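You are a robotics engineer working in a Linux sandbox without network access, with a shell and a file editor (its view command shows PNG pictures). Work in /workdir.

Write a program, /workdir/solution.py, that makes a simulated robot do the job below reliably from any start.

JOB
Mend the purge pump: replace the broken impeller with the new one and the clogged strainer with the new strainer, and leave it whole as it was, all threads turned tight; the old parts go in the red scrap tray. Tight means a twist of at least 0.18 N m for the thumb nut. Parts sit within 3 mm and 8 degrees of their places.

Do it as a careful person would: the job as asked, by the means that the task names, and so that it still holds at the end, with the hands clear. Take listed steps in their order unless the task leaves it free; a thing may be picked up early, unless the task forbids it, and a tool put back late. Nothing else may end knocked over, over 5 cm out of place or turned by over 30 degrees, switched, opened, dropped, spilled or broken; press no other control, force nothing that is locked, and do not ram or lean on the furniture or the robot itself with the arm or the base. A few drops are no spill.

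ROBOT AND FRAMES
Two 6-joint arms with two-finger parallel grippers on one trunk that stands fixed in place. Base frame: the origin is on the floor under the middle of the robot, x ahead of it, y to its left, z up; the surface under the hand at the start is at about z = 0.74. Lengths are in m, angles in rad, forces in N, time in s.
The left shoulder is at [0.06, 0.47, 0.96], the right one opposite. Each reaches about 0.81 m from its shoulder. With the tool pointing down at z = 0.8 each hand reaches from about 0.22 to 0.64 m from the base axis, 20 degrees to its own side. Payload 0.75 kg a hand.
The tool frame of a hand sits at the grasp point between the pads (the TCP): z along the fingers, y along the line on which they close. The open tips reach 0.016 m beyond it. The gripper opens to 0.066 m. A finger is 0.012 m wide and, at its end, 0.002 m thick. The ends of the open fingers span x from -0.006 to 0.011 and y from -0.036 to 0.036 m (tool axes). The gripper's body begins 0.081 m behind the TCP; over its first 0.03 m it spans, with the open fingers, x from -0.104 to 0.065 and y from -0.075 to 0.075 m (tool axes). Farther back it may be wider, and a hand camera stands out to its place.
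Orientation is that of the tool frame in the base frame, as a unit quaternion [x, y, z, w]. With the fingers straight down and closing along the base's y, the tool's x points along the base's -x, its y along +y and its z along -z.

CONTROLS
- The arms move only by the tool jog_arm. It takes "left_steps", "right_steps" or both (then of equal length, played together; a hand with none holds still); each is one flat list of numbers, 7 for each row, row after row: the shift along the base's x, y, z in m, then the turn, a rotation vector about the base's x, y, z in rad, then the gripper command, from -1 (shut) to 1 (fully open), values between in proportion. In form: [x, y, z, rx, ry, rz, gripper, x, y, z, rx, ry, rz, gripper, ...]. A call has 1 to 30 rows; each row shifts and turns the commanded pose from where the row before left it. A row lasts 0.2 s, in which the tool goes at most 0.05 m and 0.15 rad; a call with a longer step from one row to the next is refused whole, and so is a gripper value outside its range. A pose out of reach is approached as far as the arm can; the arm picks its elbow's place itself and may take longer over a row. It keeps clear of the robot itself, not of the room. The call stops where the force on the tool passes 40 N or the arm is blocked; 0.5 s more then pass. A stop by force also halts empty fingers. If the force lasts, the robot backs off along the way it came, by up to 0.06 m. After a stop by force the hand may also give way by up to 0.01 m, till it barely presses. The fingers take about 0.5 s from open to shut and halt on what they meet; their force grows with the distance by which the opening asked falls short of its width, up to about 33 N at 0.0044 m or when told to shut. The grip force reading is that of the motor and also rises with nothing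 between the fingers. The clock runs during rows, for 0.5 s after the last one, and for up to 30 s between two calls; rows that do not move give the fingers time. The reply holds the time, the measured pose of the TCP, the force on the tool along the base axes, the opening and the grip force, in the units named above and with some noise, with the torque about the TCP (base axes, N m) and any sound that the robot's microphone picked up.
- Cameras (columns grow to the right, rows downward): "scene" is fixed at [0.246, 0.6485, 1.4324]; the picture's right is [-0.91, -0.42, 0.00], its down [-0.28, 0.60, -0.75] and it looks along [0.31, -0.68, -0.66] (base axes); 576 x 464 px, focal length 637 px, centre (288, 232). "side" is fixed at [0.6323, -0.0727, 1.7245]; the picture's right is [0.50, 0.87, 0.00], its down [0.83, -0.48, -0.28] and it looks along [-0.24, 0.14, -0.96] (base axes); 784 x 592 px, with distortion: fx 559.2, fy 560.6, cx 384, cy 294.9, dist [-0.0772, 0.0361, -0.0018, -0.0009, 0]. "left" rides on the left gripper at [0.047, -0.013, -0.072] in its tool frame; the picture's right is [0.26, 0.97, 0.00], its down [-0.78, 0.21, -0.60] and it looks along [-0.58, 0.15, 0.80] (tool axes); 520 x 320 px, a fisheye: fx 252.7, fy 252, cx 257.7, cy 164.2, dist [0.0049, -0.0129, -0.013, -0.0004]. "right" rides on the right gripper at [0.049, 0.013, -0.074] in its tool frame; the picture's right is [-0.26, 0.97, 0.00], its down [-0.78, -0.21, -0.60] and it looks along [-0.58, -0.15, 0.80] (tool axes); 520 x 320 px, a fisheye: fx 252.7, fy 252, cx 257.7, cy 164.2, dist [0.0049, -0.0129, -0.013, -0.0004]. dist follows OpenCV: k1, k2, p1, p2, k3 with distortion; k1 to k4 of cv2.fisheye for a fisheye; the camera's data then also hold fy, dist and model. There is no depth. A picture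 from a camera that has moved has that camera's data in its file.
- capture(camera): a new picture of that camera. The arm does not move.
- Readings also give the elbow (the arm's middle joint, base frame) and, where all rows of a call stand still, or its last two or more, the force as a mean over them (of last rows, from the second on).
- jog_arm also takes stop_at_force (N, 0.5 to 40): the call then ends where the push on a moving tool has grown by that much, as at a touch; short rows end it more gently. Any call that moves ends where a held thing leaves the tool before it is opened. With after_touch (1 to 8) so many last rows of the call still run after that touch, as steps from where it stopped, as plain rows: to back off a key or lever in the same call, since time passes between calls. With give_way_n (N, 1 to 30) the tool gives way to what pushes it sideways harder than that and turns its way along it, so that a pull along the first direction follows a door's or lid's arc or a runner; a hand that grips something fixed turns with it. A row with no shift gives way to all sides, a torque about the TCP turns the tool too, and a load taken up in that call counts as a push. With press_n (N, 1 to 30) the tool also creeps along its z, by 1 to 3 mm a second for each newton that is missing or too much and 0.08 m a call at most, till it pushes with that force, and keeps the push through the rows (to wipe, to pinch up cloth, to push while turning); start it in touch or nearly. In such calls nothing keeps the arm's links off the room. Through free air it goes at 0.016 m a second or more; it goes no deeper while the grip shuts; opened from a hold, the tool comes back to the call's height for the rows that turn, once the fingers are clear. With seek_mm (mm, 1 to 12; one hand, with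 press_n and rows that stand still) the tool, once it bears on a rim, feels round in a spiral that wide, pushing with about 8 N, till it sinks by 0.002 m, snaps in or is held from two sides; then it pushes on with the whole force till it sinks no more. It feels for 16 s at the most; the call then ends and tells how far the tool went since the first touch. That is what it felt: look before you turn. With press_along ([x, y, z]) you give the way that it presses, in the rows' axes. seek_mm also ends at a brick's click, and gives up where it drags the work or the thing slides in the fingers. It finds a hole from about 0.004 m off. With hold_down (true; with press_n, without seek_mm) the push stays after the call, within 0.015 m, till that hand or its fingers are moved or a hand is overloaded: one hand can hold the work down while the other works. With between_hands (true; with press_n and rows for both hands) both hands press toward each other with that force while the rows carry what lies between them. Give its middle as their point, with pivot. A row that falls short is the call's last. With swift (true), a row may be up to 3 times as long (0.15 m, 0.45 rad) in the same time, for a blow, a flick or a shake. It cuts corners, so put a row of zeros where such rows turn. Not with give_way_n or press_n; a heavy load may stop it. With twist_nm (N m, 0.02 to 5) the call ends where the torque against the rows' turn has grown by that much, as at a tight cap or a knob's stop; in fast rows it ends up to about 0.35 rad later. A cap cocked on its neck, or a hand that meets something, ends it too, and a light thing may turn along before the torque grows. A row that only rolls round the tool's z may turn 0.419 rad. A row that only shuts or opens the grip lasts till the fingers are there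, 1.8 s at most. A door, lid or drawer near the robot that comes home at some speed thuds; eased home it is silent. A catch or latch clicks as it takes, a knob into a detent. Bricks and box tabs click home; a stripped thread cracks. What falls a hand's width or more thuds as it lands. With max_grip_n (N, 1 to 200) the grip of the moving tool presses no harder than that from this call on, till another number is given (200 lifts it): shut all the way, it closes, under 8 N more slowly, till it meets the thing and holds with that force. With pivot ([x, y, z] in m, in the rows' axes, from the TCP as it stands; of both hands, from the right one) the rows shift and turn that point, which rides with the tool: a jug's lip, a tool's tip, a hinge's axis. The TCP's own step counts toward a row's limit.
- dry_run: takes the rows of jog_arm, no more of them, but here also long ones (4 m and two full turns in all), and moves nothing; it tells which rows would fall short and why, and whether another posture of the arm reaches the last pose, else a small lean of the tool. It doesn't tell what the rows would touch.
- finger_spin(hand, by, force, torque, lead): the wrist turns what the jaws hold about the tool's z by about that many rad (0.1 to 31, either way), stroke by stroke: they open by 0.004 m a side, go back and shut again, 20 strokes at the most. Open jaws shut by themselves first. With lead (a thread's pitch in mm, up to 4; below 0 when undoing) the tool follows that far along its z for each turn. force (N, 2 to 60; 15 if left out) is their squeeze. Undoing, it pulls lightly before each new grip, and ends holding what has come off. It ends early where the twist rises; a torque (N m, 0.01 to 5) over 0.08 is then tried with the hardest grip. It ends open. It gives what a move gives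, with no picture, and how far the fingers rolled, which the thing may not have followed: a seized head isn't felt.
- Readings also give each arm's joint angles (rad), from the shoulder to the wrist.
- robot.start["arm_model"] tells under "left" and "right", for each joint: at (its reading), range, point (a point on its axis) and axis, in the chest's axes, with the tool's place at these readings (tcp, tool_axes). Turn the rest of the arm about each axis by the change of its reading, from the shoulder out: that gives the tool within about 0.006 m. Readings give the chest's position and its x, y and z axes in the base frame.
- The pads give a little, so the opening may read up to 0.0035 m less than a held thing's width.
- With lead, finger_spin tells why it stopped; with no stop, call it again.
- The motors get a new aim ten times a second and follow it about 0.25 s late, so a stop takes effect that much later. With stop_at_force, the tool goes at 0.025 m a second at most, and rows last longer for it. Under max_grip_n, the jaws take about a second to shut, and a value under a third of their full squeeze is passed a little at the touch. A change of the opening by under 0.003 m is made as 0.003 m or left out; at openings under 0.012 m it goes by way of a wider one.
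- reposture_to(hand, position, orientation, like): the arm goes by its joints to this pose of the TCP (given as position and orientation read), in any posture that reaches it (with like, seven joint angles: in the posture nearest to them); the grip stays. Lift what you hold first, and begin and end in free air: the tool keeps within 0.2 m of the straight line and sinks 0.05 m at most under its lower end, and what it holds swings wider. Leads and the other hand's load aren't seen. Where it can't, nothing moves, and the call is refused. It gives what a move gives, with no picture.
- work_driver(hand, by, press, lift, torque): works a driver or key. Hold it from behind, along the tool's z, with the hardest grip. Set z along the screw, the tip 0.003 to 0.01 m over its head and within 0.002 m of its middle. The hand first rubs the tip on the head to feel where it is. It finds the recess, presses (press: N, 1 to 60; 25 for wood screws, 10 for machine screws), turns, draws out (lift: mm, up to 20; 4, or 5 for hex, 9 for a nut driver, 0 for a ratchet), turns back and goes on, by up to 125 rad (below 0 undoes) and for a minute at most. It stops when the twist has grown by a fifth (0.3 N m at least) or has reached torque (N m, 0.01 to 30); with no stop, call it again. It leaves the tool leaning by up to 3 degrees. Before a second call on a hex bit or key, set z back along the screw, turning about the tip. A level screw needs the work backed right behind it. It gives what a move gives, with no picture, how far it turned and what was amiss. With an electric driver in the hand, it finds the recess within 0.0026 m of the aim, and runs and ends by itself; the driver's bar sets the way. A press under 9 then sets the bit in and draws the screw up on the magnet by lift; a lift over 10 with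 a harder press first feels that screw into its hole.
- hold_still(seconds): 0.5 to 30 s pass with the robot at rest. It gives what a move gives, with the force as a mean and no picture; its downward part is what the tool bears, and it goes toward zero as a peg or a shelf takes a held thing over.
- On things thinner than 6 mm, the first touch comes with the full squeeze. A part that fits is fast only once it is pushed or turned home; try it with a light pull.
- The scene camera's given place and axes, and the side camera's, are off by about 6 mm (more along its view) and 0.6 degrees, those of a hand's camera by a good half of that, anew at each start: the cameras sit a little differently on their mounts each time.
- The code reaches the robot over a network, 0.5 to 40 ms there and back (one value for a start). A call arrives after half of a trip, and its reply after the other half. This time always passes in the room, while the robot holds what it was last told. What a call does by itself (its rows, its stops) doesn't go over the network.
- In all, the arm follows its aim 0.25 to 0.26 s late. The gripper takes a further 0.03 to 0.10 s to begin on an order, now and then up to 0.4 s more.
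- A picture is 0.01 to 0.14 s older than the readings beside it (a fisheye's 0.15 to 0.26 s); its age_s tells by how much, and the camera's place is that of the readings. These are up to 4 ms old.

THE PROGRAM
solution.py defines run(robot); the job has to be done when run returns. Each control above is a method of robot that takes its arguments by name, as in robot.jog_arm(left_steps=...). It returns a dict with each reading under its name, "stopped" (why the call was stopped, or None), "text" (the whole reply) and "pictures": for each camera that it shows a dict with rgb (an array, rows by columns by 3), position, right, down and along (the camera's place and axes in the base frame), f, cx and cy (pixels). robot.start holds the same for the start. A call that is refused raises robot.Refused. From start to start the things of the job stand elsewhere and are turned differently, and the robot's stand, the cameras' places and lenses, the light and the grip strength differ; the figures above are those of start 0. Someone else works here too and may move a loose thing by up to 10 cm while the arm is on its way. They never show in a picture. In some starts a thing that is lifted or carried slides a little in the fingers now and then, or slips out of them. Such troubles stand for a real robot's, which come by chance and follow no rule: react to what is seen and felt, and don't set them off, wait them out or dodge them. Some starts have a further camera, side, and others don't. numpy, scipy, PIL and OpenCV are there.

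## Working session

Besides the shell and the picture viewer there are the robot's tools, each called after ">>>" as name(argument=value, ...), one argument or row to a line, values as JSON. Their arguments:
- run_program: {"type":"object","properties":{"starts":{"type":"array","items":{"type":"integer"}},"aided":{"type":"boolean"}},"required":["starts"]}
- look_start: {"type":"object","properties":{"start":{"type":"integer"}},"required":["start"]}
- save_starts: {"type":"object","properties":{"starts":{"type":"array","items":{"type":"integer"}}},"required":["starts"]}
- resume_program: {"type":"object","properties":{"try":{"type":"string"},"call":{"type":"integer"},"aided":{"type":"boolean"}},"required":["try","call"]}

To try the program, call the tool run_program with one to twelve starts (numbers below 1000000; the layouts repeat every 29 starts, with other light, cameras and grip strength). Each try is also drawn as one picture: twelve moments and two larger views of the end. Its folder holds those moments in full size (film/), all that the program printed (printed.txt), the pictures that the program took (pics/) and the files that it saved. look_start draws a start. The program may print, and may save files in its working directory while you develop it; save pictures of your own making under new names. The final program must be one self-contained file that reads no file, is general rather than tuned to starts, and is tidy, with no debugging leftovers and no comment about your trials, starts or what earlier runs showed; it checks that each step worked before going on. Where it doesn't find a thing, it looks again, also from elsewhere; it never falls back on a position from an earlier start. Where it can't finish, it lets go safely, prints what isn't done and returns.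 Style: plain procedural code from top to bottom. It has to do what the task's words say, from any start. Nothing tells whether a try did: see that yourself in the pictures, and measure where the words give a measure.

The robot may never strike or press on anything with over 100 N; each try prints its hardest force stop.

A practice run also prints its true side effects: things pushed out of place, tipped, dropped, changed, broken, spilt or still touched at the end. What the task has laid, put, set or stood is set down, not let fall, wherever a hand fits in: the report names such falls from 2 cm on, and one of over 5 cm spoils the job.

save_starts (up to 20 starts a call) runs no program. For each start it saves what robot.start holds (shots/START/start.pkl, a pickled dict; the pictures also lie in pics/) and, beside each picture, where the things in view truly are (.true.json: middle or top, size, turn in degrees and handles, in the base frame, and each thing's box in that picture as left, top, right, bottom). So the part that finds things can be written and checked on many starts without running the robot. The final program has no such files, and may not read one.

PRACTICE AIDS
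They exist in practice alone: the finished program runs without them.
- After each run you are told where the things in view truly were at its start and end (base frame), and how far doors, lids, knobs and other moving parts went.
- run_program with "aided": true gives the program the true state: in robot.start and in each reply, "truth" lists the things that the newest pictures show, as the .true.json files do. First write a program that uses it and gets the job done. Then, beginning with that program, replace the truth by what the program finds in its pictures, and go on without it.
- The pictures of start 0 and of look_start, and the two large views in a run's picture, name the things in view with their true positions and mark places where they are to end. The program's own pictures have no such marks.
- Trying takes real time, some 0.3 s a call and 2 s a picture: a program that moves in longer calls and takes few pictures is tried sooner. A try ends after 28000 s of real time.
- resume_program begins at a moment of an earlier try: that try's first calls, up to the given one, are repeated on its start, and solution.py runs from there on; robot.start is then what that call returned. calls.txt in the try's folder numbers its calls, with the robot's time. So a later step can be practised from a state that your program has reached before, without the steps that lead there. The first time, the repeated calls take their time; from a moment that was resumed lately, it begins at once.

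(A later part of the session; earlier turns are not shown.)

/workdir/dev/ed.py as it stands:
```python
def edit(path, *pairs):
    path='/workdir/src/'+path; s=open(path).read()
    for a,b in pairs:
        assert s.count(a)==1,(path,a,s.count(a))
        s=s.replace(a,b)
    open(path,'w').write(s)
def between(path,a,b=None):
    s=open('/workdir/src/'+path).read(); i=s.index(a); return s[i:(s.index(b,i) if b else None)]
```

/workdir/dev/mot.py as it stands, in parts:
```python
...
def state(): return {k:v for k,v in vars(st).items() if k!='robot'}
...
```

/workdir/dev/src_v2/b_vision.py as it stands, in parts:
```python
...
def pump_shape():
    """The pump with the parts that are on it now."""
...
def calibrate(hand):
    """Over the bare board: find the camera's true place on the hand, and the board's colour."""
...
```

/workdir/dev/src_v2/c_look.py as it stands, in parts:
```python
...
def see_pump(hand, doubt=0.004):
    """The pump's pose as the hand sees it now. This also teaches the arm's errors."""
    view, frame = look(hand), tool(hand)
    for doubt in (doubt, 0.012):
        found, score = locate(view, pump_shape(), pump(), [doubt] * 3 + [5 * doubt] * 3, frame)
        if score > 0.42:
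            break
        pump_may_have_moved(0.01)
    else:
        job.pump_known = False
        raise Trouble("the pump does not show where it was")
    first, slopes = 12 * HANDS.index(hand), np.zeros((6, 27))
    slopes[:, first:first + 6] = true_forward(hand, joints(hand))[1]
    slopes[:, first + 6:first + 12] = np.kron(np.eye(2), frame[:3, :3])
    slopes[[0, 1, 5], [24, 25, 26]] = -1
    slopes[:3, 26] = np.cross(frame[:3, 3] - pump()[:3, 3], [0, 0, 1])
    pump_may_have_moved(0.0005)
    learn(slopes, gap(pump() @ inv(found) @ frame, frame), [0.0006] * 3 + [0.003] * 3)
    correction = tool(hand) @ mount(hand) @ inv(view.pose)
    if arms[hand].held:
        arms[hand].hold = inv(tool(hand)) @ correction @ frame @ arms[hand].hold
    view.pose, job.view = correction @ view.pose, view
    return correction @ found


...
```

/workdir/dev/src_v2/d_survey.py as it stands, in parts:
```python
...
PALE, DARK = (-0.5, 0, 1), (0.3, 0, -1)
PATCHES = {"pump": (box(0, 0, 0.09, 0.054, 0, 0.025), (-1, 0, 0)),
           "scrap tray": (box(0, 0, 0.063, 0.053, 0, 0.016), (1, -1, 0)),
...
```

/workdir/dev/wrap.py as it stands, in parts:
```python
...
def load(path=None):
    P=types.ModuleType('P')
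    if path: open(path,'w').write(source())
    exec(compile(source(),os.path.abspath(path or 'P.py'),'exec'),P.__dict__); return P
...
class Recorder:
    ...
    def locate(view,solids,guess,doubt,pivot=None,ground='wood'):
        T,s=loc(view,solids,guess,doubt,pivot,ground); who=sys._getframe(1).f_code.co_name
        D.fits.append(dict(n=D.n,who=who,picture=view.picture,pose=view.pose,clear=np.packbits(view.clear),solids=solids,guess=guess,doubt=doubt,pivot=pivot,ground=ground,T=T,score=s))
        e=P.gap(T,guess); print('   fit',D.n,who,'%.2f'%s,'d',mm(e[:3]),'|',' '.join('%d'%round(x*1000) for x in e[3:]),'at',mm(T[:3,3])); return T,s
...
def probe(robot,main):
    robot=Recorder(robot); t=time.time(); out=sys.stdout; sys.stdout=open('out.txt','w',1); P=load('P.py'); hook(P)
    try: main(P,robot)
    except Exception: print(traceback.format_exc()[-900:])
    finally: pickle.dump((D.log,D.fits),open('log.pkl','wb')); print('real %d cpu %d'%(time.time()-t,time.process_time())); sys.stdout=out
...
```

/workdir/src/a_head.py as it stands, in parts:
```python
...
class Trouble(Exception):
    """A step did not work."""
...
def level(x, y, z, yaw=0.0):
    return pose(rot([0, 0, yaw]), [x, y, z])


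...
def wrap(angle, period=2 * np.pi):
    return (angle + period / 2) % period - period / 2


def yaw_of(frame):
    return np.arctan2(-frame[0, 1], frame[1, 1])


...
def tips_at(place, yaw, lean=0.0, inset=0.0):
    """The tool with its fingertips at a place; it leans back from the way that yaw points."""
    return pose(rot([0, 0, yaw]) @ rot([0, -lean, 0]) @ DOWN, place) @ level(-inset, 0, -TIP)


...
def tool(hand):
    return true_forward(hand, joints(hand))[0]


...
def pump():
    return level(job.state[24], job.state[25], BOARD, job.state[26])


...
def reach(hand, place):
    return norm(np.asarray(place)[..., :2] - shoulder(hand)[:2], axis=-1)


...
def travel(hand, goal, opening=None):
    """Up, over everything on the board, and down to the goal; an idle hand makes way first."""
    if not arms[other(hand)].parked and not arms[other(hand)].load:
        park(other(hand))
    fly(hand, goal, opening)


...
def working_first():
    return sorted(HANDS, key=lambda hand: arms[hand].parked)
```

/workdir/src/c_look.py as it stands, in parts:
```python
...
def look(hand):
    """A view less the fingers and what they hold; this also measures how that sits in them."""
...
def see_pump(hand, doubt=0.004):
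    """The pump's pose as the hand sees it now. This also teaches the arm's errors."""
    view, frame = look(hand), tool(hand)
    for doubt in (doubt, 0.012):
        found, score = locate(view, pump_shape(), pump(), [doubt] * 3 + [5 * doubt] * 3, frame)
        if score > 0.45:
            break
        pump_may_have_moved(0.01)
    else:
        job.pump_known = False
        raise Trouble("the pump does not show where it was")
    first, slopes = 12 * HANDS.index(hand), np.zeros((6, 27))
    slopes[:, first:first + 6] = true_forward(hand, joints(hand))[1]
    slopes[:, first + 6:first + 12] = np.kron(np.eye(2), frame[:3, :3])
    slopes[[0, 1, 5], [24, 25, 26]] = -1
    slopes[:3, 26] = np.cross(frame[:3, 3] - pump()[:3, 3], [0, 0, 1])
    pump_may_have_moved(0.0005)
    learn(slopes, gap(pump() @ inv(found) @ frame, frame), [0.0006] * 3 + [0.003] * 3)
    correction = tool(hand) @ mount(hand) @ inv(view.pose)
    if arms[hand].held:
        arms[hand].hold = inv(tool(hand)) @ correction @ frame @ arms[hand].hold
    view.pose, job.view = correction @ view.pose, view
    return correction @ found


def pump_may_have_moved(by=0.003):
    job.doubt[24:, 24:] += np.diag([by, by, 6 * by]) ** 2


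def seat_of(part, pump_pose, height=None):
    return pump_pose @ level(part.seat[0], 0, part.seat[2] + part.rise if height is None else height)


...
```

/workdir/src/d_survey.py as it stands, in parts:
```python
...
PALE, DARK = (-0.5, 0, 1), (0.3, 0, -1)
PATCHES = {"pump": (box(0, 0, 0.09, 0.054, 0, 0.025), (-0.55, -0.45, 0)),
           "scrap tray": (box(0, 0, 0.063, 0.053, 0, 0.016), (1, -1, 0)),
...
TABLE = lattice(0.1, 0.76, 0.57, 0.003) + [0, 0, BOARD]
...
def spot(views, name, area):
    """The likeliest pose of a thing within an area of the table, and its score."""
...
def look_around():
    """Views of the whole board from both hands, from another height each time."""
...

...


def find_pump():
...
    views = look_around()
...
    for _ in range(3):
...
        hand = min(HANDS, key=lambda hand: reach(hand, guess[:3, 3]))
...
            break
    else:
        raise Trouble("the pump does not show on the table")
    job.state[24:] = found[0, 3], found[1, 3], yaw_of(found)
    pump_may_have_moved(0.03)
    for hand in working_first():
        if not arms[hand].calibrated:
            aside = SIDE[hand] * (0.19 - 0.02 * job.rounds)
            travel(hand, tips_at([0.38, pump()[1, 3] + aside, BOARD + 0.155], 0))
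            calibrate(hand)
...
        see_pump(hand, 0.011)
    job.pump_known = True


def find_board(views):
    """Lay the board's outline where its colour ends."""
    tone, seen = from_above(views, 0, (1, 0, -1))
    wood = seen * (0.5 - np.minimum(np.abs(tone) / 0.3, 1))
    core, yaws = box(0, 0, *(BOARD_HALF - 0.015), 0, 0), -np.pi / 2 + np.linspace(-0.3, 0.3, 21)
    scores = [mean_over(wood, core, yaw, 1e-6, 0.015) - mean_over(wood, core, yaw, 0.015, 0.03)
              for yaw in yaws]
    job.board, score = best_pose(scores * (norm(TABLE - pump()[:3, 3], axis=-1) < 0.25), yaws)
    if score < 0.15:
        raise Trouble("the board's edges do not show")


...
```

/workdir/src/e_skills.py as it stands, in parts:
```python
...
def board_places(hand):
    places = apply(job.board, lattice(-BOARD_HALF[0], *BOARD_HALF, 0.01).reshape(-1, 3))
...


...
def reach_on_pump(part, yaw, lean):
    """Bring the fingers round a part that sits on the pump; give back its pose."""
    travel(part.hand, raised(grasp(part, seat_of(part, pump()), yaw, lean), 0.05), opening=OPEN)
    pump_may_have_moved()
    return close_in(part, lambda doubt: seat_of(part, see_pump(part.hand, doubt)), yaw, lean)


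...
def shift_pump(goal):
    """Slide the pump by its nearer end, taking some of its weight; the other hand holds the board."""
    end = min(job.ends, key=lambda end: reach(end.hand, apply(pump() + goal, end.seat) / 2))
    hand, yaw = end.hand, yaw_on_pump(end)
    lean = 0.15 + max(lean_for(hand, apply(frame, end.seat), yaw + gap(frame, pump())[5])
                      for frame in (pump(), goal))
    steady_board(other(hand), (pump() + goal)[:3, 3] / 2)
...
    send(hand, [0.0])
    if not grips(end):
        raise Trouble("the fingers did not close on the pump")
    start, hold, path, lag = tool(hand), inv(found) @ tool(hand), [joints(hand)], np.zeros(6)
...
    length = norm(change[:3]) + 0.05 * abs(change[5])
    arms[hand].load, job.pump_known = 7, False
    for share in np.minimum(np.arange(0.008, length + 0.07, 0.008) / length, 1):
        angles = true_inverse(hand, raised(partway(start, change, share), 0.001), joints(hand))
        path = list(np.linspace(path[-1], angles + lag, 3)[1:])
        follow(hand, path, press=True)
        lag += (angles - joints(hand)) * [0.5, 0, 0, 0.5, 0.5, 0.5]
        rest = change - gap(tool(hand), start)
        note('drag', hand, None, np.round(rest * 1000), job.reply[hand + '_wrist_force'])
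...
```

View /workdir/v/s23.png

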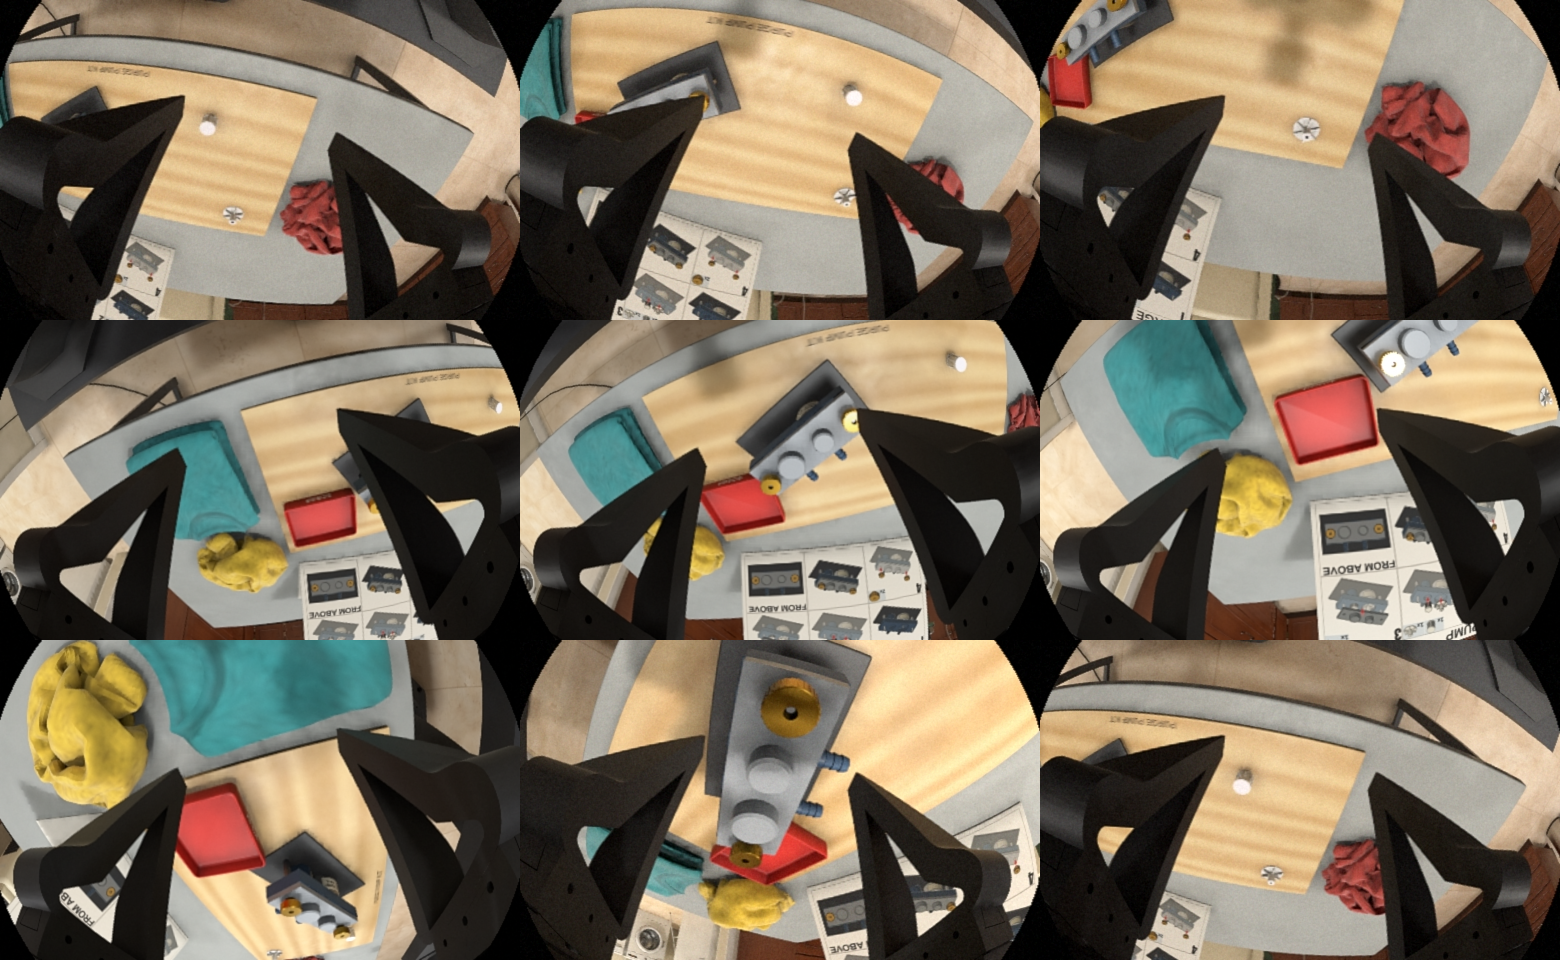

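```bash
cd /workdir && python3 - <<'E'
import sys; sys.path.insert(0,'dev')
from ed import *
edit('d_survey.py',
('(box(0, 0, 0.09, 0.054, 0, 0.025), (-1, 0, 0))','(box(0, 0, 0.09, 0.054, 0, 0.025), (-0.55, -0.45, 0))'),
(between('d_survey.py','def find_pump','def find_board'),
'''def look_down_on(hand, frame):
    travel(hand, frame @ tips_at([-0.04 * SIDE[hand], -0.03, 0.155], np.pi / 2), opening=OPEN)


def find_pump():
    """Find the pump from afar, make sure of it from close by, and measure it with each hand."""
    views = look_around()
    area = np.all([reach(hand, TABLE) < 0.9 for hand in HANDS], 0) & (abs(TABLE[..., 0] - 0.43) < 0.21)
    for _ in range(3):
        guess = spot(views, "pump", area)[0]
        area &= norm(TABLE - guess[:3, 3], axis=-1) > 0.1
        hand = min(HANDS, key=lambda hand: reach(hand, guess[:3, 3]))
        look_down_on(hand, guess)
        found, score = locate(look(hand), pump_shape(), guess, [0.011] * 3 + [0.055] * 3, tool(hand))
        if score > 0.47:
            break
    else:
        raise Trouble("the pump does not show on the table")
    job.state[24:] = found[0, 3], found[1, 3], yaw_of(found)
    pump_may_have_moved(0.03)
    for hand in working_first():
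        if not arms[hand].calibrated:
            aside = SIDE[hand] * (0.19 - 0.02 * job.rounds)
            travel(hand, tips_at([0.38, pump()[1, 3] + aside, BOARD + 0.155], 0))
            calibrate(hand)
        look_down_on(hand, pump())
        see_pump(hand, 0.011)
    job.pump_known = True


'''))
edit('c_look.py',('score > 0.42','score > 0.45'))
edit('e_skills.py',
('return places[np.abs(reach(hand, places) - 0.42) < 0.13]','return places[(np.abs(reach(hand, places) - 0.42) < 0.13) & (places[:, 0] > 0.28)]'),
('''    found = reach_on_pump(end, yaw, lean)
''','''    found = reach_on_pump(end, yaw, lean) @ inv(seat_of(end, np.eye(4)))
'''),
('''    change = gap(level(*goal[:2, 3], found[2, 3], yaw_of(goal)) @ hold, start)
''','''    change = gap(goal @ hold, start) * [1, 1, 0, 0, 0, 1]
'''))
E
grep -h "see_pump" runs/01[78]*/out.txt | awk '{print int($4*20)/20}' | sort -n | uniq -c | tr '\n' ';'
cat > solution.py <<'E'
import sys; sys.path.insert(0,'/workdir/dev')
from wrap import *
def run(robot): probe(robot,lambda P,r:P.run(r))
E
python3 -c "
import sys; sys.path.insert(0,'dev')
import wrap; wrap.load()"
```

```text
      6 0.1;      4 0.15;      1 0.2;      3 0.25;      1 0.3;      1 0.35;      7 0.4;      1 0.45;      2 0.5;      5 0.55;     81 0.6;    112 0.65;     73 0.7;     48 0.75;      6 0.8;
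```

>>> run_program(
  starts=[12,23,27,20,9,16,0,19],
  aided=true,
)

```text
start 12: the program ran to its end; ended at 1063 s after 724 calls; force stops 0; side effects: none; picture: runs/019_start12/film.png
truly, at the start (base frame, m): purge pump body middle [0.424, 0.036, 0.793], turned -46.0 degrees; new impeller middle [0.51, 0.279, 0.762], turned 0.0 degrees; new strainer middle [0.293, 0.079, 0.763], turned -176.0 degrees; pump cover middle [0.424, 0.036, 0.826], turned -46.0 degrees; thumb nut middle [0.378, 0.083, 0.832], turned -46.0 degrees; thumb nut middle [0.47, -0.011, 0.832], turned -46.0 degrees; red scrap tray top [0.45, -0.155, 0.753], turned -90.0 degrees; purge pump parts board middle [0.38, 0.08, 0.744], turned -90.0 degrees; red scrap tray middle [0.45, -0.155, 0.761], turned -90.0 degrees; folded teal t-shirt middle [0.323, -0.358, 0.771], turned -89.0 degrees; folded teal t-shirt middle [0.317, -0.352, 0.75], turned -91.0 degrees; yellow t-shirt middle [0.544, -0.345, 0.769], its own corners (two of the hem, then the upper outer ends) [[0.592, -0.365, 0.742], [0.526, -0.359, 0.741], [0.458, -0.365, 0.741], [0.609, -0.307, 0.741]], the middle of its top edge [0.489, -0.33, 0.762], 20% lying open
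truly, at the end (base frame, m): purge pump body middle [0.426, 0.035, 0.793], turned -47.0 degrees; new impeller middle [0.411, 0.05, 0.816], turned 4.0 degrees; new strainer middle [0.446, 0.014, 0.817], turned -137.0 degrees; pump cover middle [0.428, 0.035, 0.826], turned -47.0 degrees; thumb nut middle [0.381, 0.083, 0.832], turned 124.0 degrees; thumb nut middle [0.471, -0.014, 0.832], turned 24.0 degrees; broken impeller middle [0.451, -0.126, 0.766], turned -100.0 degrees; clogged strainer middle [0.45, -0.179, 0.767], turned -101.0 degrees; folded teal t-shirt middle [0.323, -0.358, 0.771], turned -89.0 degrees; folded teal t-shirt middle [0.317, -0.352, 0.75], turned -91.0 degrees; red long-sleeved top middle [0.45, 0.498, 0.768], its own corners (two of the hem, then the upper outer ends) [[0.463, 0.414, 0.744], [0.419, 0.423, 0.741], [0.377, 0.502, 0.755], [0.448, 0.558, 0.755]], the middle of its top edge [0.369, 0.519, 0.753], 15% lying open; yellow t-shirt middle [0.544, -0.345, 0.769], its own corners (two of the hem, then the upper outer ends) [[0.592, -0.365, 0.742], [0.526, -0.359, 0.741], [0.458, -0.365, 0.741], [0.609, -0.307, 0.741]], the middle of its top edge [0.489, -0.33, 0.762], 20% lying open; red scrap tray middle [0.451, -0.156, 0.761], turned -90.0 degrees; purge pump parts board middle [0.38, 0.079, 0.744], turned -90.0 degrees

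start 23: the program ran to its end; ended at 1025 s after 692 calls; force stops 0; side effects: none; picture: runs/019_start23/film.png
truly, at the start (base frame, m): purge pump body middle [0.475, 0.04, 0.793], turned -64.0 degrees; new impeller middle [0.586, 0.265, 0.762], turned 177.0 degrees; new strainer middle [0.383, 0.194, 0.763], turned -172.0 degrees; pump cover middle [0.475, 0.04, 0.826], turned -64.0 degrees; thumb nut middle [0.446, 0.099, 0.832], turned -64.0 degrees; thumb nut middle [0.505, -0.02, 0.832], turned -64.0 degrees; red scrap tray top [0.55, -0.205, 0.753], turned -90.0 degrees; purge pump parts board middle [0.48, 0.03, 0.744], turned -90.0 degrees; red scrap tray middle [0.55, -0.205, 0.761], turned -90.0 degrees; red long-sleeved top middle [0.55, 0.448, 0.768], its own corners (two of the hem, then the upper outer ends) [[0.563, 0.364, 0.744], [0.519, 0.373, 0.741], [0.477, 0.452, 0.755], [0.548, 0.508, 0.755]], the middle of its top edge [0.469, 0.469, 0.753], 15% lying open; folded teal t-shirt middle [0.423, -0.408, 0.771], turned -89.0 degrees; folded teal t-shirt middle [0.417, -0.402, 0.75], turned -91.0 degrees
truly, at the end (base frame, m): purge pump body middle [0.471, 0.034, 0.793], turned -62.0 degrees; new impeller middle [0.461, 0.053, 0.816], turned 147.0 degrees; new strainer middle [0.484, 0.009, 0.817], turned 177.0 degrees; pump cover middle [0.472, 0.035, 0.826], turned -62.0 degrees; thumb nut middle [0.44, 0.092, 0.832], turned 74.0 degrees; thumb nut middle [0.503, -0.024, 0.832], turned 150.0 degrees; broken impeller middle [0.555, -0.228, 0.766], turned -92.0 degrees; clogged strainer middle [0.551, -0.179, 0.767], turned -84.0 degrees; red scrap tray top [0.551, -0.207, 0.753], turned -90.0 degrees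; folded teal t-shirt middle [0.423, -0.408, 0.771], turned -89.0 degrees; folded teal t-shirt middle [0.417, -0.402, 0.75], turned -91.0 degrees; red long-sleeved top middle [0.55, 0.448, 0.768], its own corners (two of the hem, then the upper outer ends) [[0.563, 0.364, 0.744], [0.519, 0.373, 0.741], [0.477, 0.452, 0.755], [0.548, 0.508, 0.755]], the middle of its top edge [0.469, 0.469, 0.753], 15% lying open; red scrap tray middle [0.551, -0.207, 0.761], turned -90.0 degrees; yellow t-shirt middle [0.644, -0.395, 0.769], its own corners (two of the hem, then the upper outer ends) [[0.692, -0.415, 0.742], [0.626, -0.409, 0.741], [0.558, -0.415, 0.741], [0.709, -0.357, 0.741]], the middle of its top edge [0.589, -0.38, 0.762], 20% lying open

start 27: the program ran to its end; ended at 1025 s after 693 calls; force stops 0; side effects: none; picture: runs/019_start27/film.png
truly, at the start (base frame, m): purge pump body middle [0.451, -0.107, 0.793], turned -90.0 degrees; new impeller middle [0.553, 0.118, 0.762], turned -127.0 degrees; new strainer middle [0.391, 0.154, 0.763], turned 29.0 degrees; pump cover middle [0.451, -0.107, 0.826], turned -90.0 degrees; thumb nut middle [0.451, -0.041, 0.832], turned -90.0 degrees; thumb nut middle [0.451, -0.173, 0.832], turned -90.0 degrees; red scrap tray top [0.5, -0.305, 0.753], turned -90.0 degrees; purge pump parts board middle [0.43, -0.07, 0.744], turned -90.0 degrees; red scrap tray middle [0.5, -0.305, 0.761], turned -90.0 degrees; red long-sleeved top middle [0.5, 0.348, 0.768], its own corners (two of the hem, then the upper outer ends) [[0.513, 0.264, 0.744], [0.469, 0.273, 0.741], [0.427, 0.352, 0.755], [0.498, 0.408, 0.755]], the middle of its top edge [0.419, 0.369, 0.753], 15% lying open; folded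 teal t-shirt middle [0.373, -0.508, 0.771], turned -89.0 degrees; folded teal t-shirt middle [0.366, -0.503, 0.75], turned -91.0 degrees
truly, at the end (base frame, m): purge pump body middle [0.452, -0.107, 0.793], turned -89.0 degrees; new impeller middle [0.452, -0.085, 0.816], turned -142.0 degrees; new strainer middle [0.453, -0.136, 0.817], turned 17.0 degrees; pump cover middle [0.453, -0.106, 0.826], turned -89.0 degrees; thumb nut middle [0.451, -0.041, 0.832], turned 41.0 degrees; thumb nut middle [0.454, -0.173, 0.832], turned 91.0 degrees; broken impeller middle [0.501, -0.279, 0.766], turned -121.0 degrees; clogged strainer middle [0.503, -0.331, 0.767], turned -122.0 degrees; red scrap tray top [0.501, -0.305, 0.753], turned -90.0 degrees; folded teal t-shirt middle [0.373, -0.508, 0.771], turned -89.0 degrees; folded teal t-shirt middle [0.366, -0.503, 0.75], turned -91.0 degrees; red long-sleeved top middle [0.5, 0.348, 0.768], its own corners (two of the hem, then the upper outer ends) [[0.513, 0.264, 0.744], [0.469, 0.273, 0.741], [0.427, 0.352, 0.755], [0.498, 0.408, 0.755]], the middle of its top edge [0.419, 0.369, 0.753], 15% lying open; red scrap tray middle [0.501, -0.305, 0.761], turned -90.0 degrees; yellow t-shirt middle [0.593, -0.495, 0.769], its own corners (two of the hem, then the upper outer ends) [[0.642, -0.515, 0.742], [0.576, -0.51, 0.741], [0.508, -0.515, 0.741], [0.659, -0.457, 0.741]], the middle of its top edge [0.539, -0.48, 0.762], 20% lying open

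start 20: the program ran to its end; ended at 1082 s after 730 calls; force stops 0; side effects: none; picture: runs/019_start20/film.png
truly, at the start (base frame, m): purge pump body middle [0.461, 0.065, 0.793], turned -89.0 degrees; new impeller middle [0.518, 0.291, 0.762], turned 34.0 degrees; new strainer middle [0.441, 0.212, 0.763], turned -7.0 degrees; pump cover middle [0.461, 0.065, 0.826], turned -89.0 degrees; thumb nut middle [0.459, 0.131, 0.832], turned -89.0 degrees; thumb nut middle [0.462, -0.001, 0.832], turned -89.0 degrees; red scrap tray top [0.6, -0.205, 0.753], turned -90.0 degrees; purge pump parts board middle [0.53, 0.03, 0.744], turned -90.0 degrees; red scrap tray middle [0.6, -0.205, 0.761], turned -90.0 degrees; folded teal t-shirt middle [0.473, -0.408, 0.771], turned -89.0 degrees; folded teal t-shirt middle [0.467, -0.403, 0.75], turned -91.0 degrees; red long-sleeved top middle [0.6, 0.448, 0.768], its own corners (two of the hem, then the upper outer ends) [[0.613, 0.364, 0.744], [0.569, 0.373, 0.741], [0.527, 0.452, 0.755], [0.598, 0.508, 0.755]], the middle of its top edge [0.519, 0.469, 0.753], 15% lying open
truly, at the end (base frame, m): purge pump body middle [0.46, 0.061, 0.793], turned -90.0 degrees; new impeller middle [0.46, 0.083, 0.816], turned 4.0 degrees; new strainer middle [0.46, 0.032, 0.817], turned -27.0 degrees; pump cover middle [0.461, 0.06, 0.826], turned -90.0 degrees; thumb nut middle [0.46, 0.127, 0.832], turned 50.0 degrees; thumb nut middle [0.46, -0.005, 0.832], turned 40.0 degrees; broken impeller middle [0.602, -0.23, 0.766], turned -120.0 degrees; clogged strainer middle [0.599, -0.182, 0.767], turned -112.0 degrees; red scrap tray top [0.6, -0.206, 0.753], turned -90.0 degrees; folded teal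 t-shirt middle [0.473, -0.408, 0.771], turned -89.0 degrees; folded teal t-shirt middle [0.467, -0.403, 0.75], turned -91.0 degrees; red long-sleeved top middle [0.6, 0.448, 0.768], its own corners (two of the hem, then the upper outer ends) [[0.613, 0.364, 0.744], [0.569, 0.373, 0.741], [0.527, 0.452, 0.755], [0.598, 0.508, 0.755]], the middle of its top edge [0.519, 0.469, 0.753], 15% lying open

start 9: the program ran to its end; ended at 1038 s after 694 calls; force stops 0; side effects: none; picture: runs/019_start9/film.png
truly, at the start (base frame, m): purge pump body middle [0.442, -0.044, 0.793], turned -76.0 degrees; new impeller middle [0.577, -0.013, 0.762], turned -95.0 degrees; new strainer middle [0.436, 0.181, 0.763], turned 74.0 degrees; pump cover middle [0.442, -0.044, 0.826], turned -76.0 degrees; thumb nut middle [0.426, 0.02, 0.832], turned -76.0 degrees; thumb nut middle [0.458, -0.108, 0.832], turned -76.0 degrees; red scrap tray top [0.55, -0.255, 0.753], turned -90.0 degrees; purge pump parts board middle [0.48, -0.02, 0.744], turned -90.0 degrees; red scrap tray middle [0.55, -0.255, 0.761], turned -90.0 degrees; red long-sleeved top middle [0.55, 0.398, 0.768], its own corners (two of the hem, then the upper outer ends) [[0.563, 0.314, 0.744], [0.519, 0.323, 0.741], [0.477, 0.402, 0.755], [0.548, 0.458, 0.755]], the middle of its top edge [0.469, 0.419, 0.753], 15% lying open; folded teal t-shirt middle [0.423, -0.458, 0.771], turned -89.0 degrees; folded teal t-shirt middle [0.416, -0.453, 0.75], turned -91.0 degrees
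truly, at the end (base frame, m): purge pump body middle [0.44, -0.045, 0.793], turned -75.0 degrees; new impeller middle [0.434, -0.024, 0.816], turned -119.0 degrees; new strainer middle [0.448, -0.072, 0.817], turned 53.0 degrees; pump cover middle [0.441, -0.044, 0.826], turned -75.0 degrees; thumb nut middle [0.423, 0.019, 0.832], turned 104.0 degrees; thumb nut middle [0.458, -0.109, 0.832], turned -48.0 degrees; broken impeller middle [0.554, -0.227, 0.766], turned -104.0 degrees; clogged strainer middle [0.552, -0.278, 0.767], turned -105.0 degrees; red scrap tray top [0.552, -0.255, 0.753], turned -90.0 degrees; folded teal t-shirt middle [0.423, -0.458, 0.771], turned -89.0 degrees; folded teal t-shirt middle [0.416, -0.453, 0.75], turned -91.0 degrees; red long-sleeved top middle [0.55, 0.398, 0.768], its own corners (two of the hem, then the upper outer ends) [[0.563, 0.314, 0.744], [0.519, 0.323, 0.741], [0.477, 0.402, 0.755], [0.548, 0.458, 0.755]], the middle of its top edge [0.469, 0.419, 0.753], 15% lying open; red scrap tray middle [0.552, -0.255, 0.761], turned -90.0 degrees; yellow t-shirt middle [0.643, -0.445, 0.769], its own corners (two of the hem, then the upper outer ends) [[0.692, -0.465, 0.742], [0.626, -0.46, 0.741], [0.558, -0.465, 0.741], [0.709, -0.407, 0.741]], the middle of its top edge [0.589, -0.43, 0.762], 20% lying open

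start 16: the program ran to its end; ended at 924 s after 611 calls; force stops 0; side effects: none; picture: runs/019_start16/film.png
truly, at the start (base frame, m): purge pump body middle [0.406, 0.012, 0.793], turned -114.0 degrees; new impeller middle [0.572, 0.018, 0.762], turned -99.0 degrees; new strainer middle [0.372, 0.196, 0.763], turned -96.0 degrees; pump cover middle [0.406, 0.012, 0.826], turned -114.0 degrees; thumb nut middle [0.433, 0.072, 0.832], turned -114.0 degrees; thumb nut middle [0.379, -0.048, 0.832], turned -114.0 degrees; red scrap tray top [0.5, -0.205, 0.753], turned -90.0 degrees; red scrap tray middle [0.5, -0.205, 0.761], turned -90.0 degrees; purge pump parts board middle [0.43, 0.03, 0.744], turned -90.0 degrees; folded teal t-shirt middle [0.373, -0.408, 0.771], turned -89.0 degrees; folded teal t-shirt middle [0.367, -0.403, 0.75], turned -91.0 degrees; red long-sleeved top middle [0.5, 0.448, 0.768], its own corners (two of the hem, then the upper outer ends) [[0.513, 0.364, 0.744], [0.469, 0.373, 0.741], [0.427, 0.452, 0.755], [0.498, 0.508, 0.755]], the middle of its top edge [0.419, 0.469, 0.753], 15% lying open; yellow t-shirt middle [0.593, -0.395, 0.769], its own corners (two of the hem, then the upper outer ends) [[0.642, -0.415, 0.742], [0.576, -0.41, 0.741], [0.508, -0.415, 0.741], [0.659, -0.357, 0.741]], the middle of its top edge [0.539, -0.38, 0.762], 20% lying open
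truly, at the end (base frame, m): purge pump body middle [0.403, 0.014, 0.793], turned -114.0 degrees; new impeller middle [0.412, 0.034, 0.816], turned -71.0 degrees; new strainer middle [0.391, -0.012, 0.817], turned -110.0 degrees; pump cover middle [0.404, 0.013, 0.826], turned -114.0 degrees; thumb nut middle [0.43, 0.074, 0.832], turned 1.0 degrees; thumb nut middle [0.376, -0.047, 0.832], turned 38.0 degrees; broken impeller middle [0.502, -0.228, 0.766], turned -140.0 degrees; clogged strainer middle [0.502, -0.182, 0.767], turned -133.0 degrees; red scrap tray top [0.5, -0.205, 0.753], turned -90.0 degrees; folded teal t-shirt middle [0.373, -0.408, 0.771], turned -89.0 degrees; folded teal t-shirt middle [0.367, -0.403, 0.75], turned -91.0 degrees; red long-sleeved top middle [0.5, 0.448, 0.768], its own corners (two of the hem, then the upper outer ends) [[0.513, 0.364, 0.744], [0.469, 0.373, 0.741], [0.427, 0.452, 0.755], [0.498, 0.508, 0.755]], the middle of its top edge [0.419, 0.469, 0.753], 15% lying open; yellow t-shirt middle [0.593, -0.395, 0.769], its own corners (two of the hem, then the upper outer ends) [[0.642, -0.415, 0.742], [0.576, -0.41, 0.741], [0.508, -0.415, 0.741], [0.659, -0.357, 0.741]], the middle of its top edge [0.539, -0.38, 0.762], 20% lying open; red scrap tray middle [0.5, -0.205, 0.761], turned -90.0 degrees

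start 0: the program ran to its end; ended at 1179 s after 849 calls; force stops 0; side effects: none; picture: runs/019_start0/film.png
truly, at the start (base frame, m): purge pump body middle [0.377, 0.006, 0.793], turned -70.0 degrees; new impeller middle [0.442, 0.201, 0.762], turned -112.0 degrees; new strainer middle [0.416, -0.16, 0.763], turned -87.0 degrees; pump cover middle [0.377, 0.006, 0.826], turned -70.0 degrees; thumb nut middle [0.355, 0.068, 0.832], turned -70.0 degrees; thumb nut middle [0.399, -0.056, 0.832], turned -70.0 degrees; red scrap tray top [0.557, -0.109, 0.753], turned 28.0 degrees; purge pump parts board middle [0.43, -0.02, 0.744], turned -90.0 degrees; red scrap tray middle [0.557, -0.109, 0.761], turned 28.0 degrees; folded teal t-shirt middle [0.373, -0.458, 0.771], turned -89.0 degrees; folded teal t-shirt middle [0.367, -0.452, 0.75], turned -91.0 degrees; red long-sleeved top middle [0.5, 0.398, 0.768], its own corners (two of the hem, then the upper outer ends) [[0.513, 0.314, 0.744], [0.469, 0.323, 0.741], [0.427, 0.402, 0.755], [0.498, 0.458, 0.755]], the middle of its top edge [0.419, 0.419, 0.753], 15% lying open
truly, at the end (base frame, m): purge pump body middle [0.378, 0.003, 0.793], turned -72.0 degrees; new impeller middle [0.371, 0.024, 0.816], turned -133.0 degrees; new strainer middle [0.387, -0.024, 0.817], turned -75.0 degrees; pump cover middle [0.379, 0.002, 0.826], turned -72.0 degrees; thumb nut middle [0.358, 0.066, 0.832], turned 106.0 degrees; thumb nut middle [0.399, -0.06, 0.832], turned 90.0 degrees; broken impeller middle [0.586, -0.097, 0.766], turned -92.0 degrees; clogged strainer middle [0.536, -0.121, 0.767], turned -88.0 degrees; red scrap tray top [0.559, -0.11, 0.753], turned 28.0 degrees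; folded teal t-shirt middle [0.373, -0.458, 0.771], turned -89.0 degrees; folded teal t-shirt middle [0.367, -0.452, 0.75], turned -91.0 degrees; red long-sleeved top middle [0.5, 0.398, 0.768], its own corners (two of the hem, then the upper outer ends) [[0.513, 0.314, 0.744], [0.469, 0.323, 0.741], [0.427, 0.402, 0.755], [0.498, 0.458, 0.755]], the middle of its top edge [0.419, 0.419, 0.753], 15% lying open; yellow t-shirt middle [0.594, -0.445, 0.769], its own corners (two of the hem, then the upper outer ends) [[0.642, -0.465, 0.742], [0.576, -0.459, 0.741], [0.508, -0.465, 0.741], [0.659, -0.407, 0.741]], the middle of its top edge [0.539, -0.43, 0.762], 20% lying open

start 19: the program ran to its end; ended at 903 s after 618 calls; force stops 0; side effects: none; picture: runs/019_start19/film.png
truly, at the start (base frame, m): purge pump body middle [0.316, -0.088, 0.793], turned -80.0 degrees; new impeller middle [0.476, 0.102, 0.762], turned -95.0 degrees; new strainer middle [0.36, 0.045, 0.763], turned -90.0 degrees; pump cover middle [0.316, -0.088, 0.826], turned -80.0 degrees; thumb nut middle [0.304, -0.023, 0.832], turned -80.0 degrees; thumb nut middle [0.328, -0.153, 0.832], turned -80.0 degrees; red scrap tray top [0.487, -0.066, 0.753], turned 92.0 degrees; red long-sleeved top middle [0.45, 0.298, 0.768], its own corners (two of the hem, then the upper outer ends) [[0.463, 0.214, 0.744], [0.419, 0.223, 0.741], [0.377, 0.302, 0.755], [0.448, 0.358, 0.755]], the middle of its top edge [0.369, 0.319, 0.753], 15% lying open; purge pump parts board middle [0.38, -0.12, 0.744], turned -90.0 degrees; red scrap tray middle [0.487, -0.066, 0.761], turned 92.0 degrees
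truly, at the end (base frame, m): purge pump body middle [0.317, -0.091, 0.793], turned -80.0 degrees; new impeller middle [0.313, -0.069, 0.816], turned -123.0 degrees; new strainer middle [0.322, -0.119, 0.817], turned -102.0 degrees; pump cover middle [0.318, -0.089, 0.826], turned -80.0 degrees; thumb nut middle [0.305, -0.026, 0.832], turned 62.0 degrees; thumb nut middle [0.328, -0.156, 0.832], turned 100.0 degrees; broken impeller middle [0.489, -0.041, 0.766], turned -91.0 degrees; clogged strainer middle [0.486, -0.095, 0.767], turned -90.0 degrees; red scrap tray top [0.489, -0.067, 0.753], turned 92.0 degrees; folded teal t-shirt middle [0.323, -0.558, 0.771], turned -89.0 degrees; folded teal t-shirt middle [0.316, -0.553, 0.75], turned -91.0 degrees; red long-sleeved top middle [0.45, 0.298, 0.768], its own corners (two of the hem, then the upper outer ends) [[0.463, 0.214, 0.744], [0.419, 0.223, 0.741], [0.377, 0.302, 0.755], [0.448, 0.358, 0.755]], the middle of its top edge [0.369, 0.319, 0.753], 15% lying open; yellow t-shirt middle [0.543, -0.545, 0.769], its own corners (two of the hem, then the upper outer ends) [[0.592, -0.565, 0.742], [0.526, -0.56, 0.741], [0.458, -0.565, 0.741], [0.609, -0.507, 0.741]], the middle of its top edge [0.489, -0.53, 0.762], 20% lying open; purge pump parts board middle [0.381, -0.122, 0.744], turned -90.0 degrees
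```

```bash
cd /workdir && cp -r src dev/src_v3 && cat > dev/summ.sh <<'E'
for d in runs/$1_start*; do echo "== $d $(tail -1 $d/out.txt) hovers $(grep -c hover $d/out.txt)"; grep -E "^  !|Trouble|False|Error|Not done" $d/out.txt | cut -c1-150; grep -E "stroke|STEP screw" $d/out.txt | awk '{ if ($2=="stroke") {a=b;b=c;c=$NF} else printf "  twist %s %s %s;",a,b,c } END {print ""}'; done
E
bash dev/summ.sh 019; for w in see_pump look see_loose see_nut genexpr find_pump; do echo -n "$w: "; grep -h "fit.*$w" runs/019*/out.txt | awk '{print int($4*20)/20}' | sort -n | uniq -c | awk '{printf "%s:%s ",$2,$1}'; echo; done
```

```text
== runs/019_start0 real 2487 cpu 69 hovers 36
Trouble trying to screw the left nut tight: the left nut does not go into its seat
Trouble trying to screw the left nut tight: the left nut does not go into its seat
  twist 0.26 0.3 0.36;  twist 0.23 0.39 0.48;
== runs/019_start12 real 2228 cpu 51 hovers 9
Trouble trying to fit the new impeller: the new impeller does not show where it was
  twist 0.16 0.29 0.42;  twist 0.2 0.15 0.4;
== runs/019_start16 real 1922 cpu 44 hovers 7
  twist 0.18 0.3 0.39;  twist 0.09 0.27 0.35;
== runs/019_start19 real 1877 cpu 44 hovers 7
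  twist 0.28 0.23 0.27;  twist 0.25 0.38 0.51;
== runs/019_start20 real 2263 cpu 48 hovers 5
Trouble trying to find the pump and the parts: the pump does not show on the table
  twist 0.17 0.34 0.45;  twist 0.24 0.37 0.4;
== runs/019_start23 real 2196 cpu 45 hovers 6
  twist 0.16 0.24 0.32;  twist 0.26 0.37 0.51;
== runs/019_start27 real 2224 cpu 48 hovers 6
  twist 0.13 0.33 0.44;  twist 0.23 0.35 0.4;
== runs/019_start9 real 2139 cpu 47 hovers 6
Trouble trying to fit the new strainer: the new strainer does not show where it was
  twist 0.22 0.27 0.33;  twist 0.18 0.27 0.38;
see_pump: 0.45:3 0.5:22 0.55:45 0.6:104 0.65:160 0.7:171 0.75:75 0.8:9 0.85:1 
look: 0.3:1 0.4:7 0.45:6 0.5:19 0.55:16 0.6:58 0.65:106 0.7:87 0.75:30 0.8:10 0.85:2 
see_loose: 0.05:2 0.45:1 0.55:20 0.6:35 0.65:35 0.7:25 0.75:23 0.8:16 0.85:6 
see_nut: 0.35:1 0.4:3 0.45:7 0.5:13 0.55:61 0.6:88 0.65:31 0.7:4 
genexpr: 0.6:4 0.65:7 0.7:24 0.75:15 0.85:2 
find_pump: 0.1:2 0.35:1 0.75:5 0.8:3 
```

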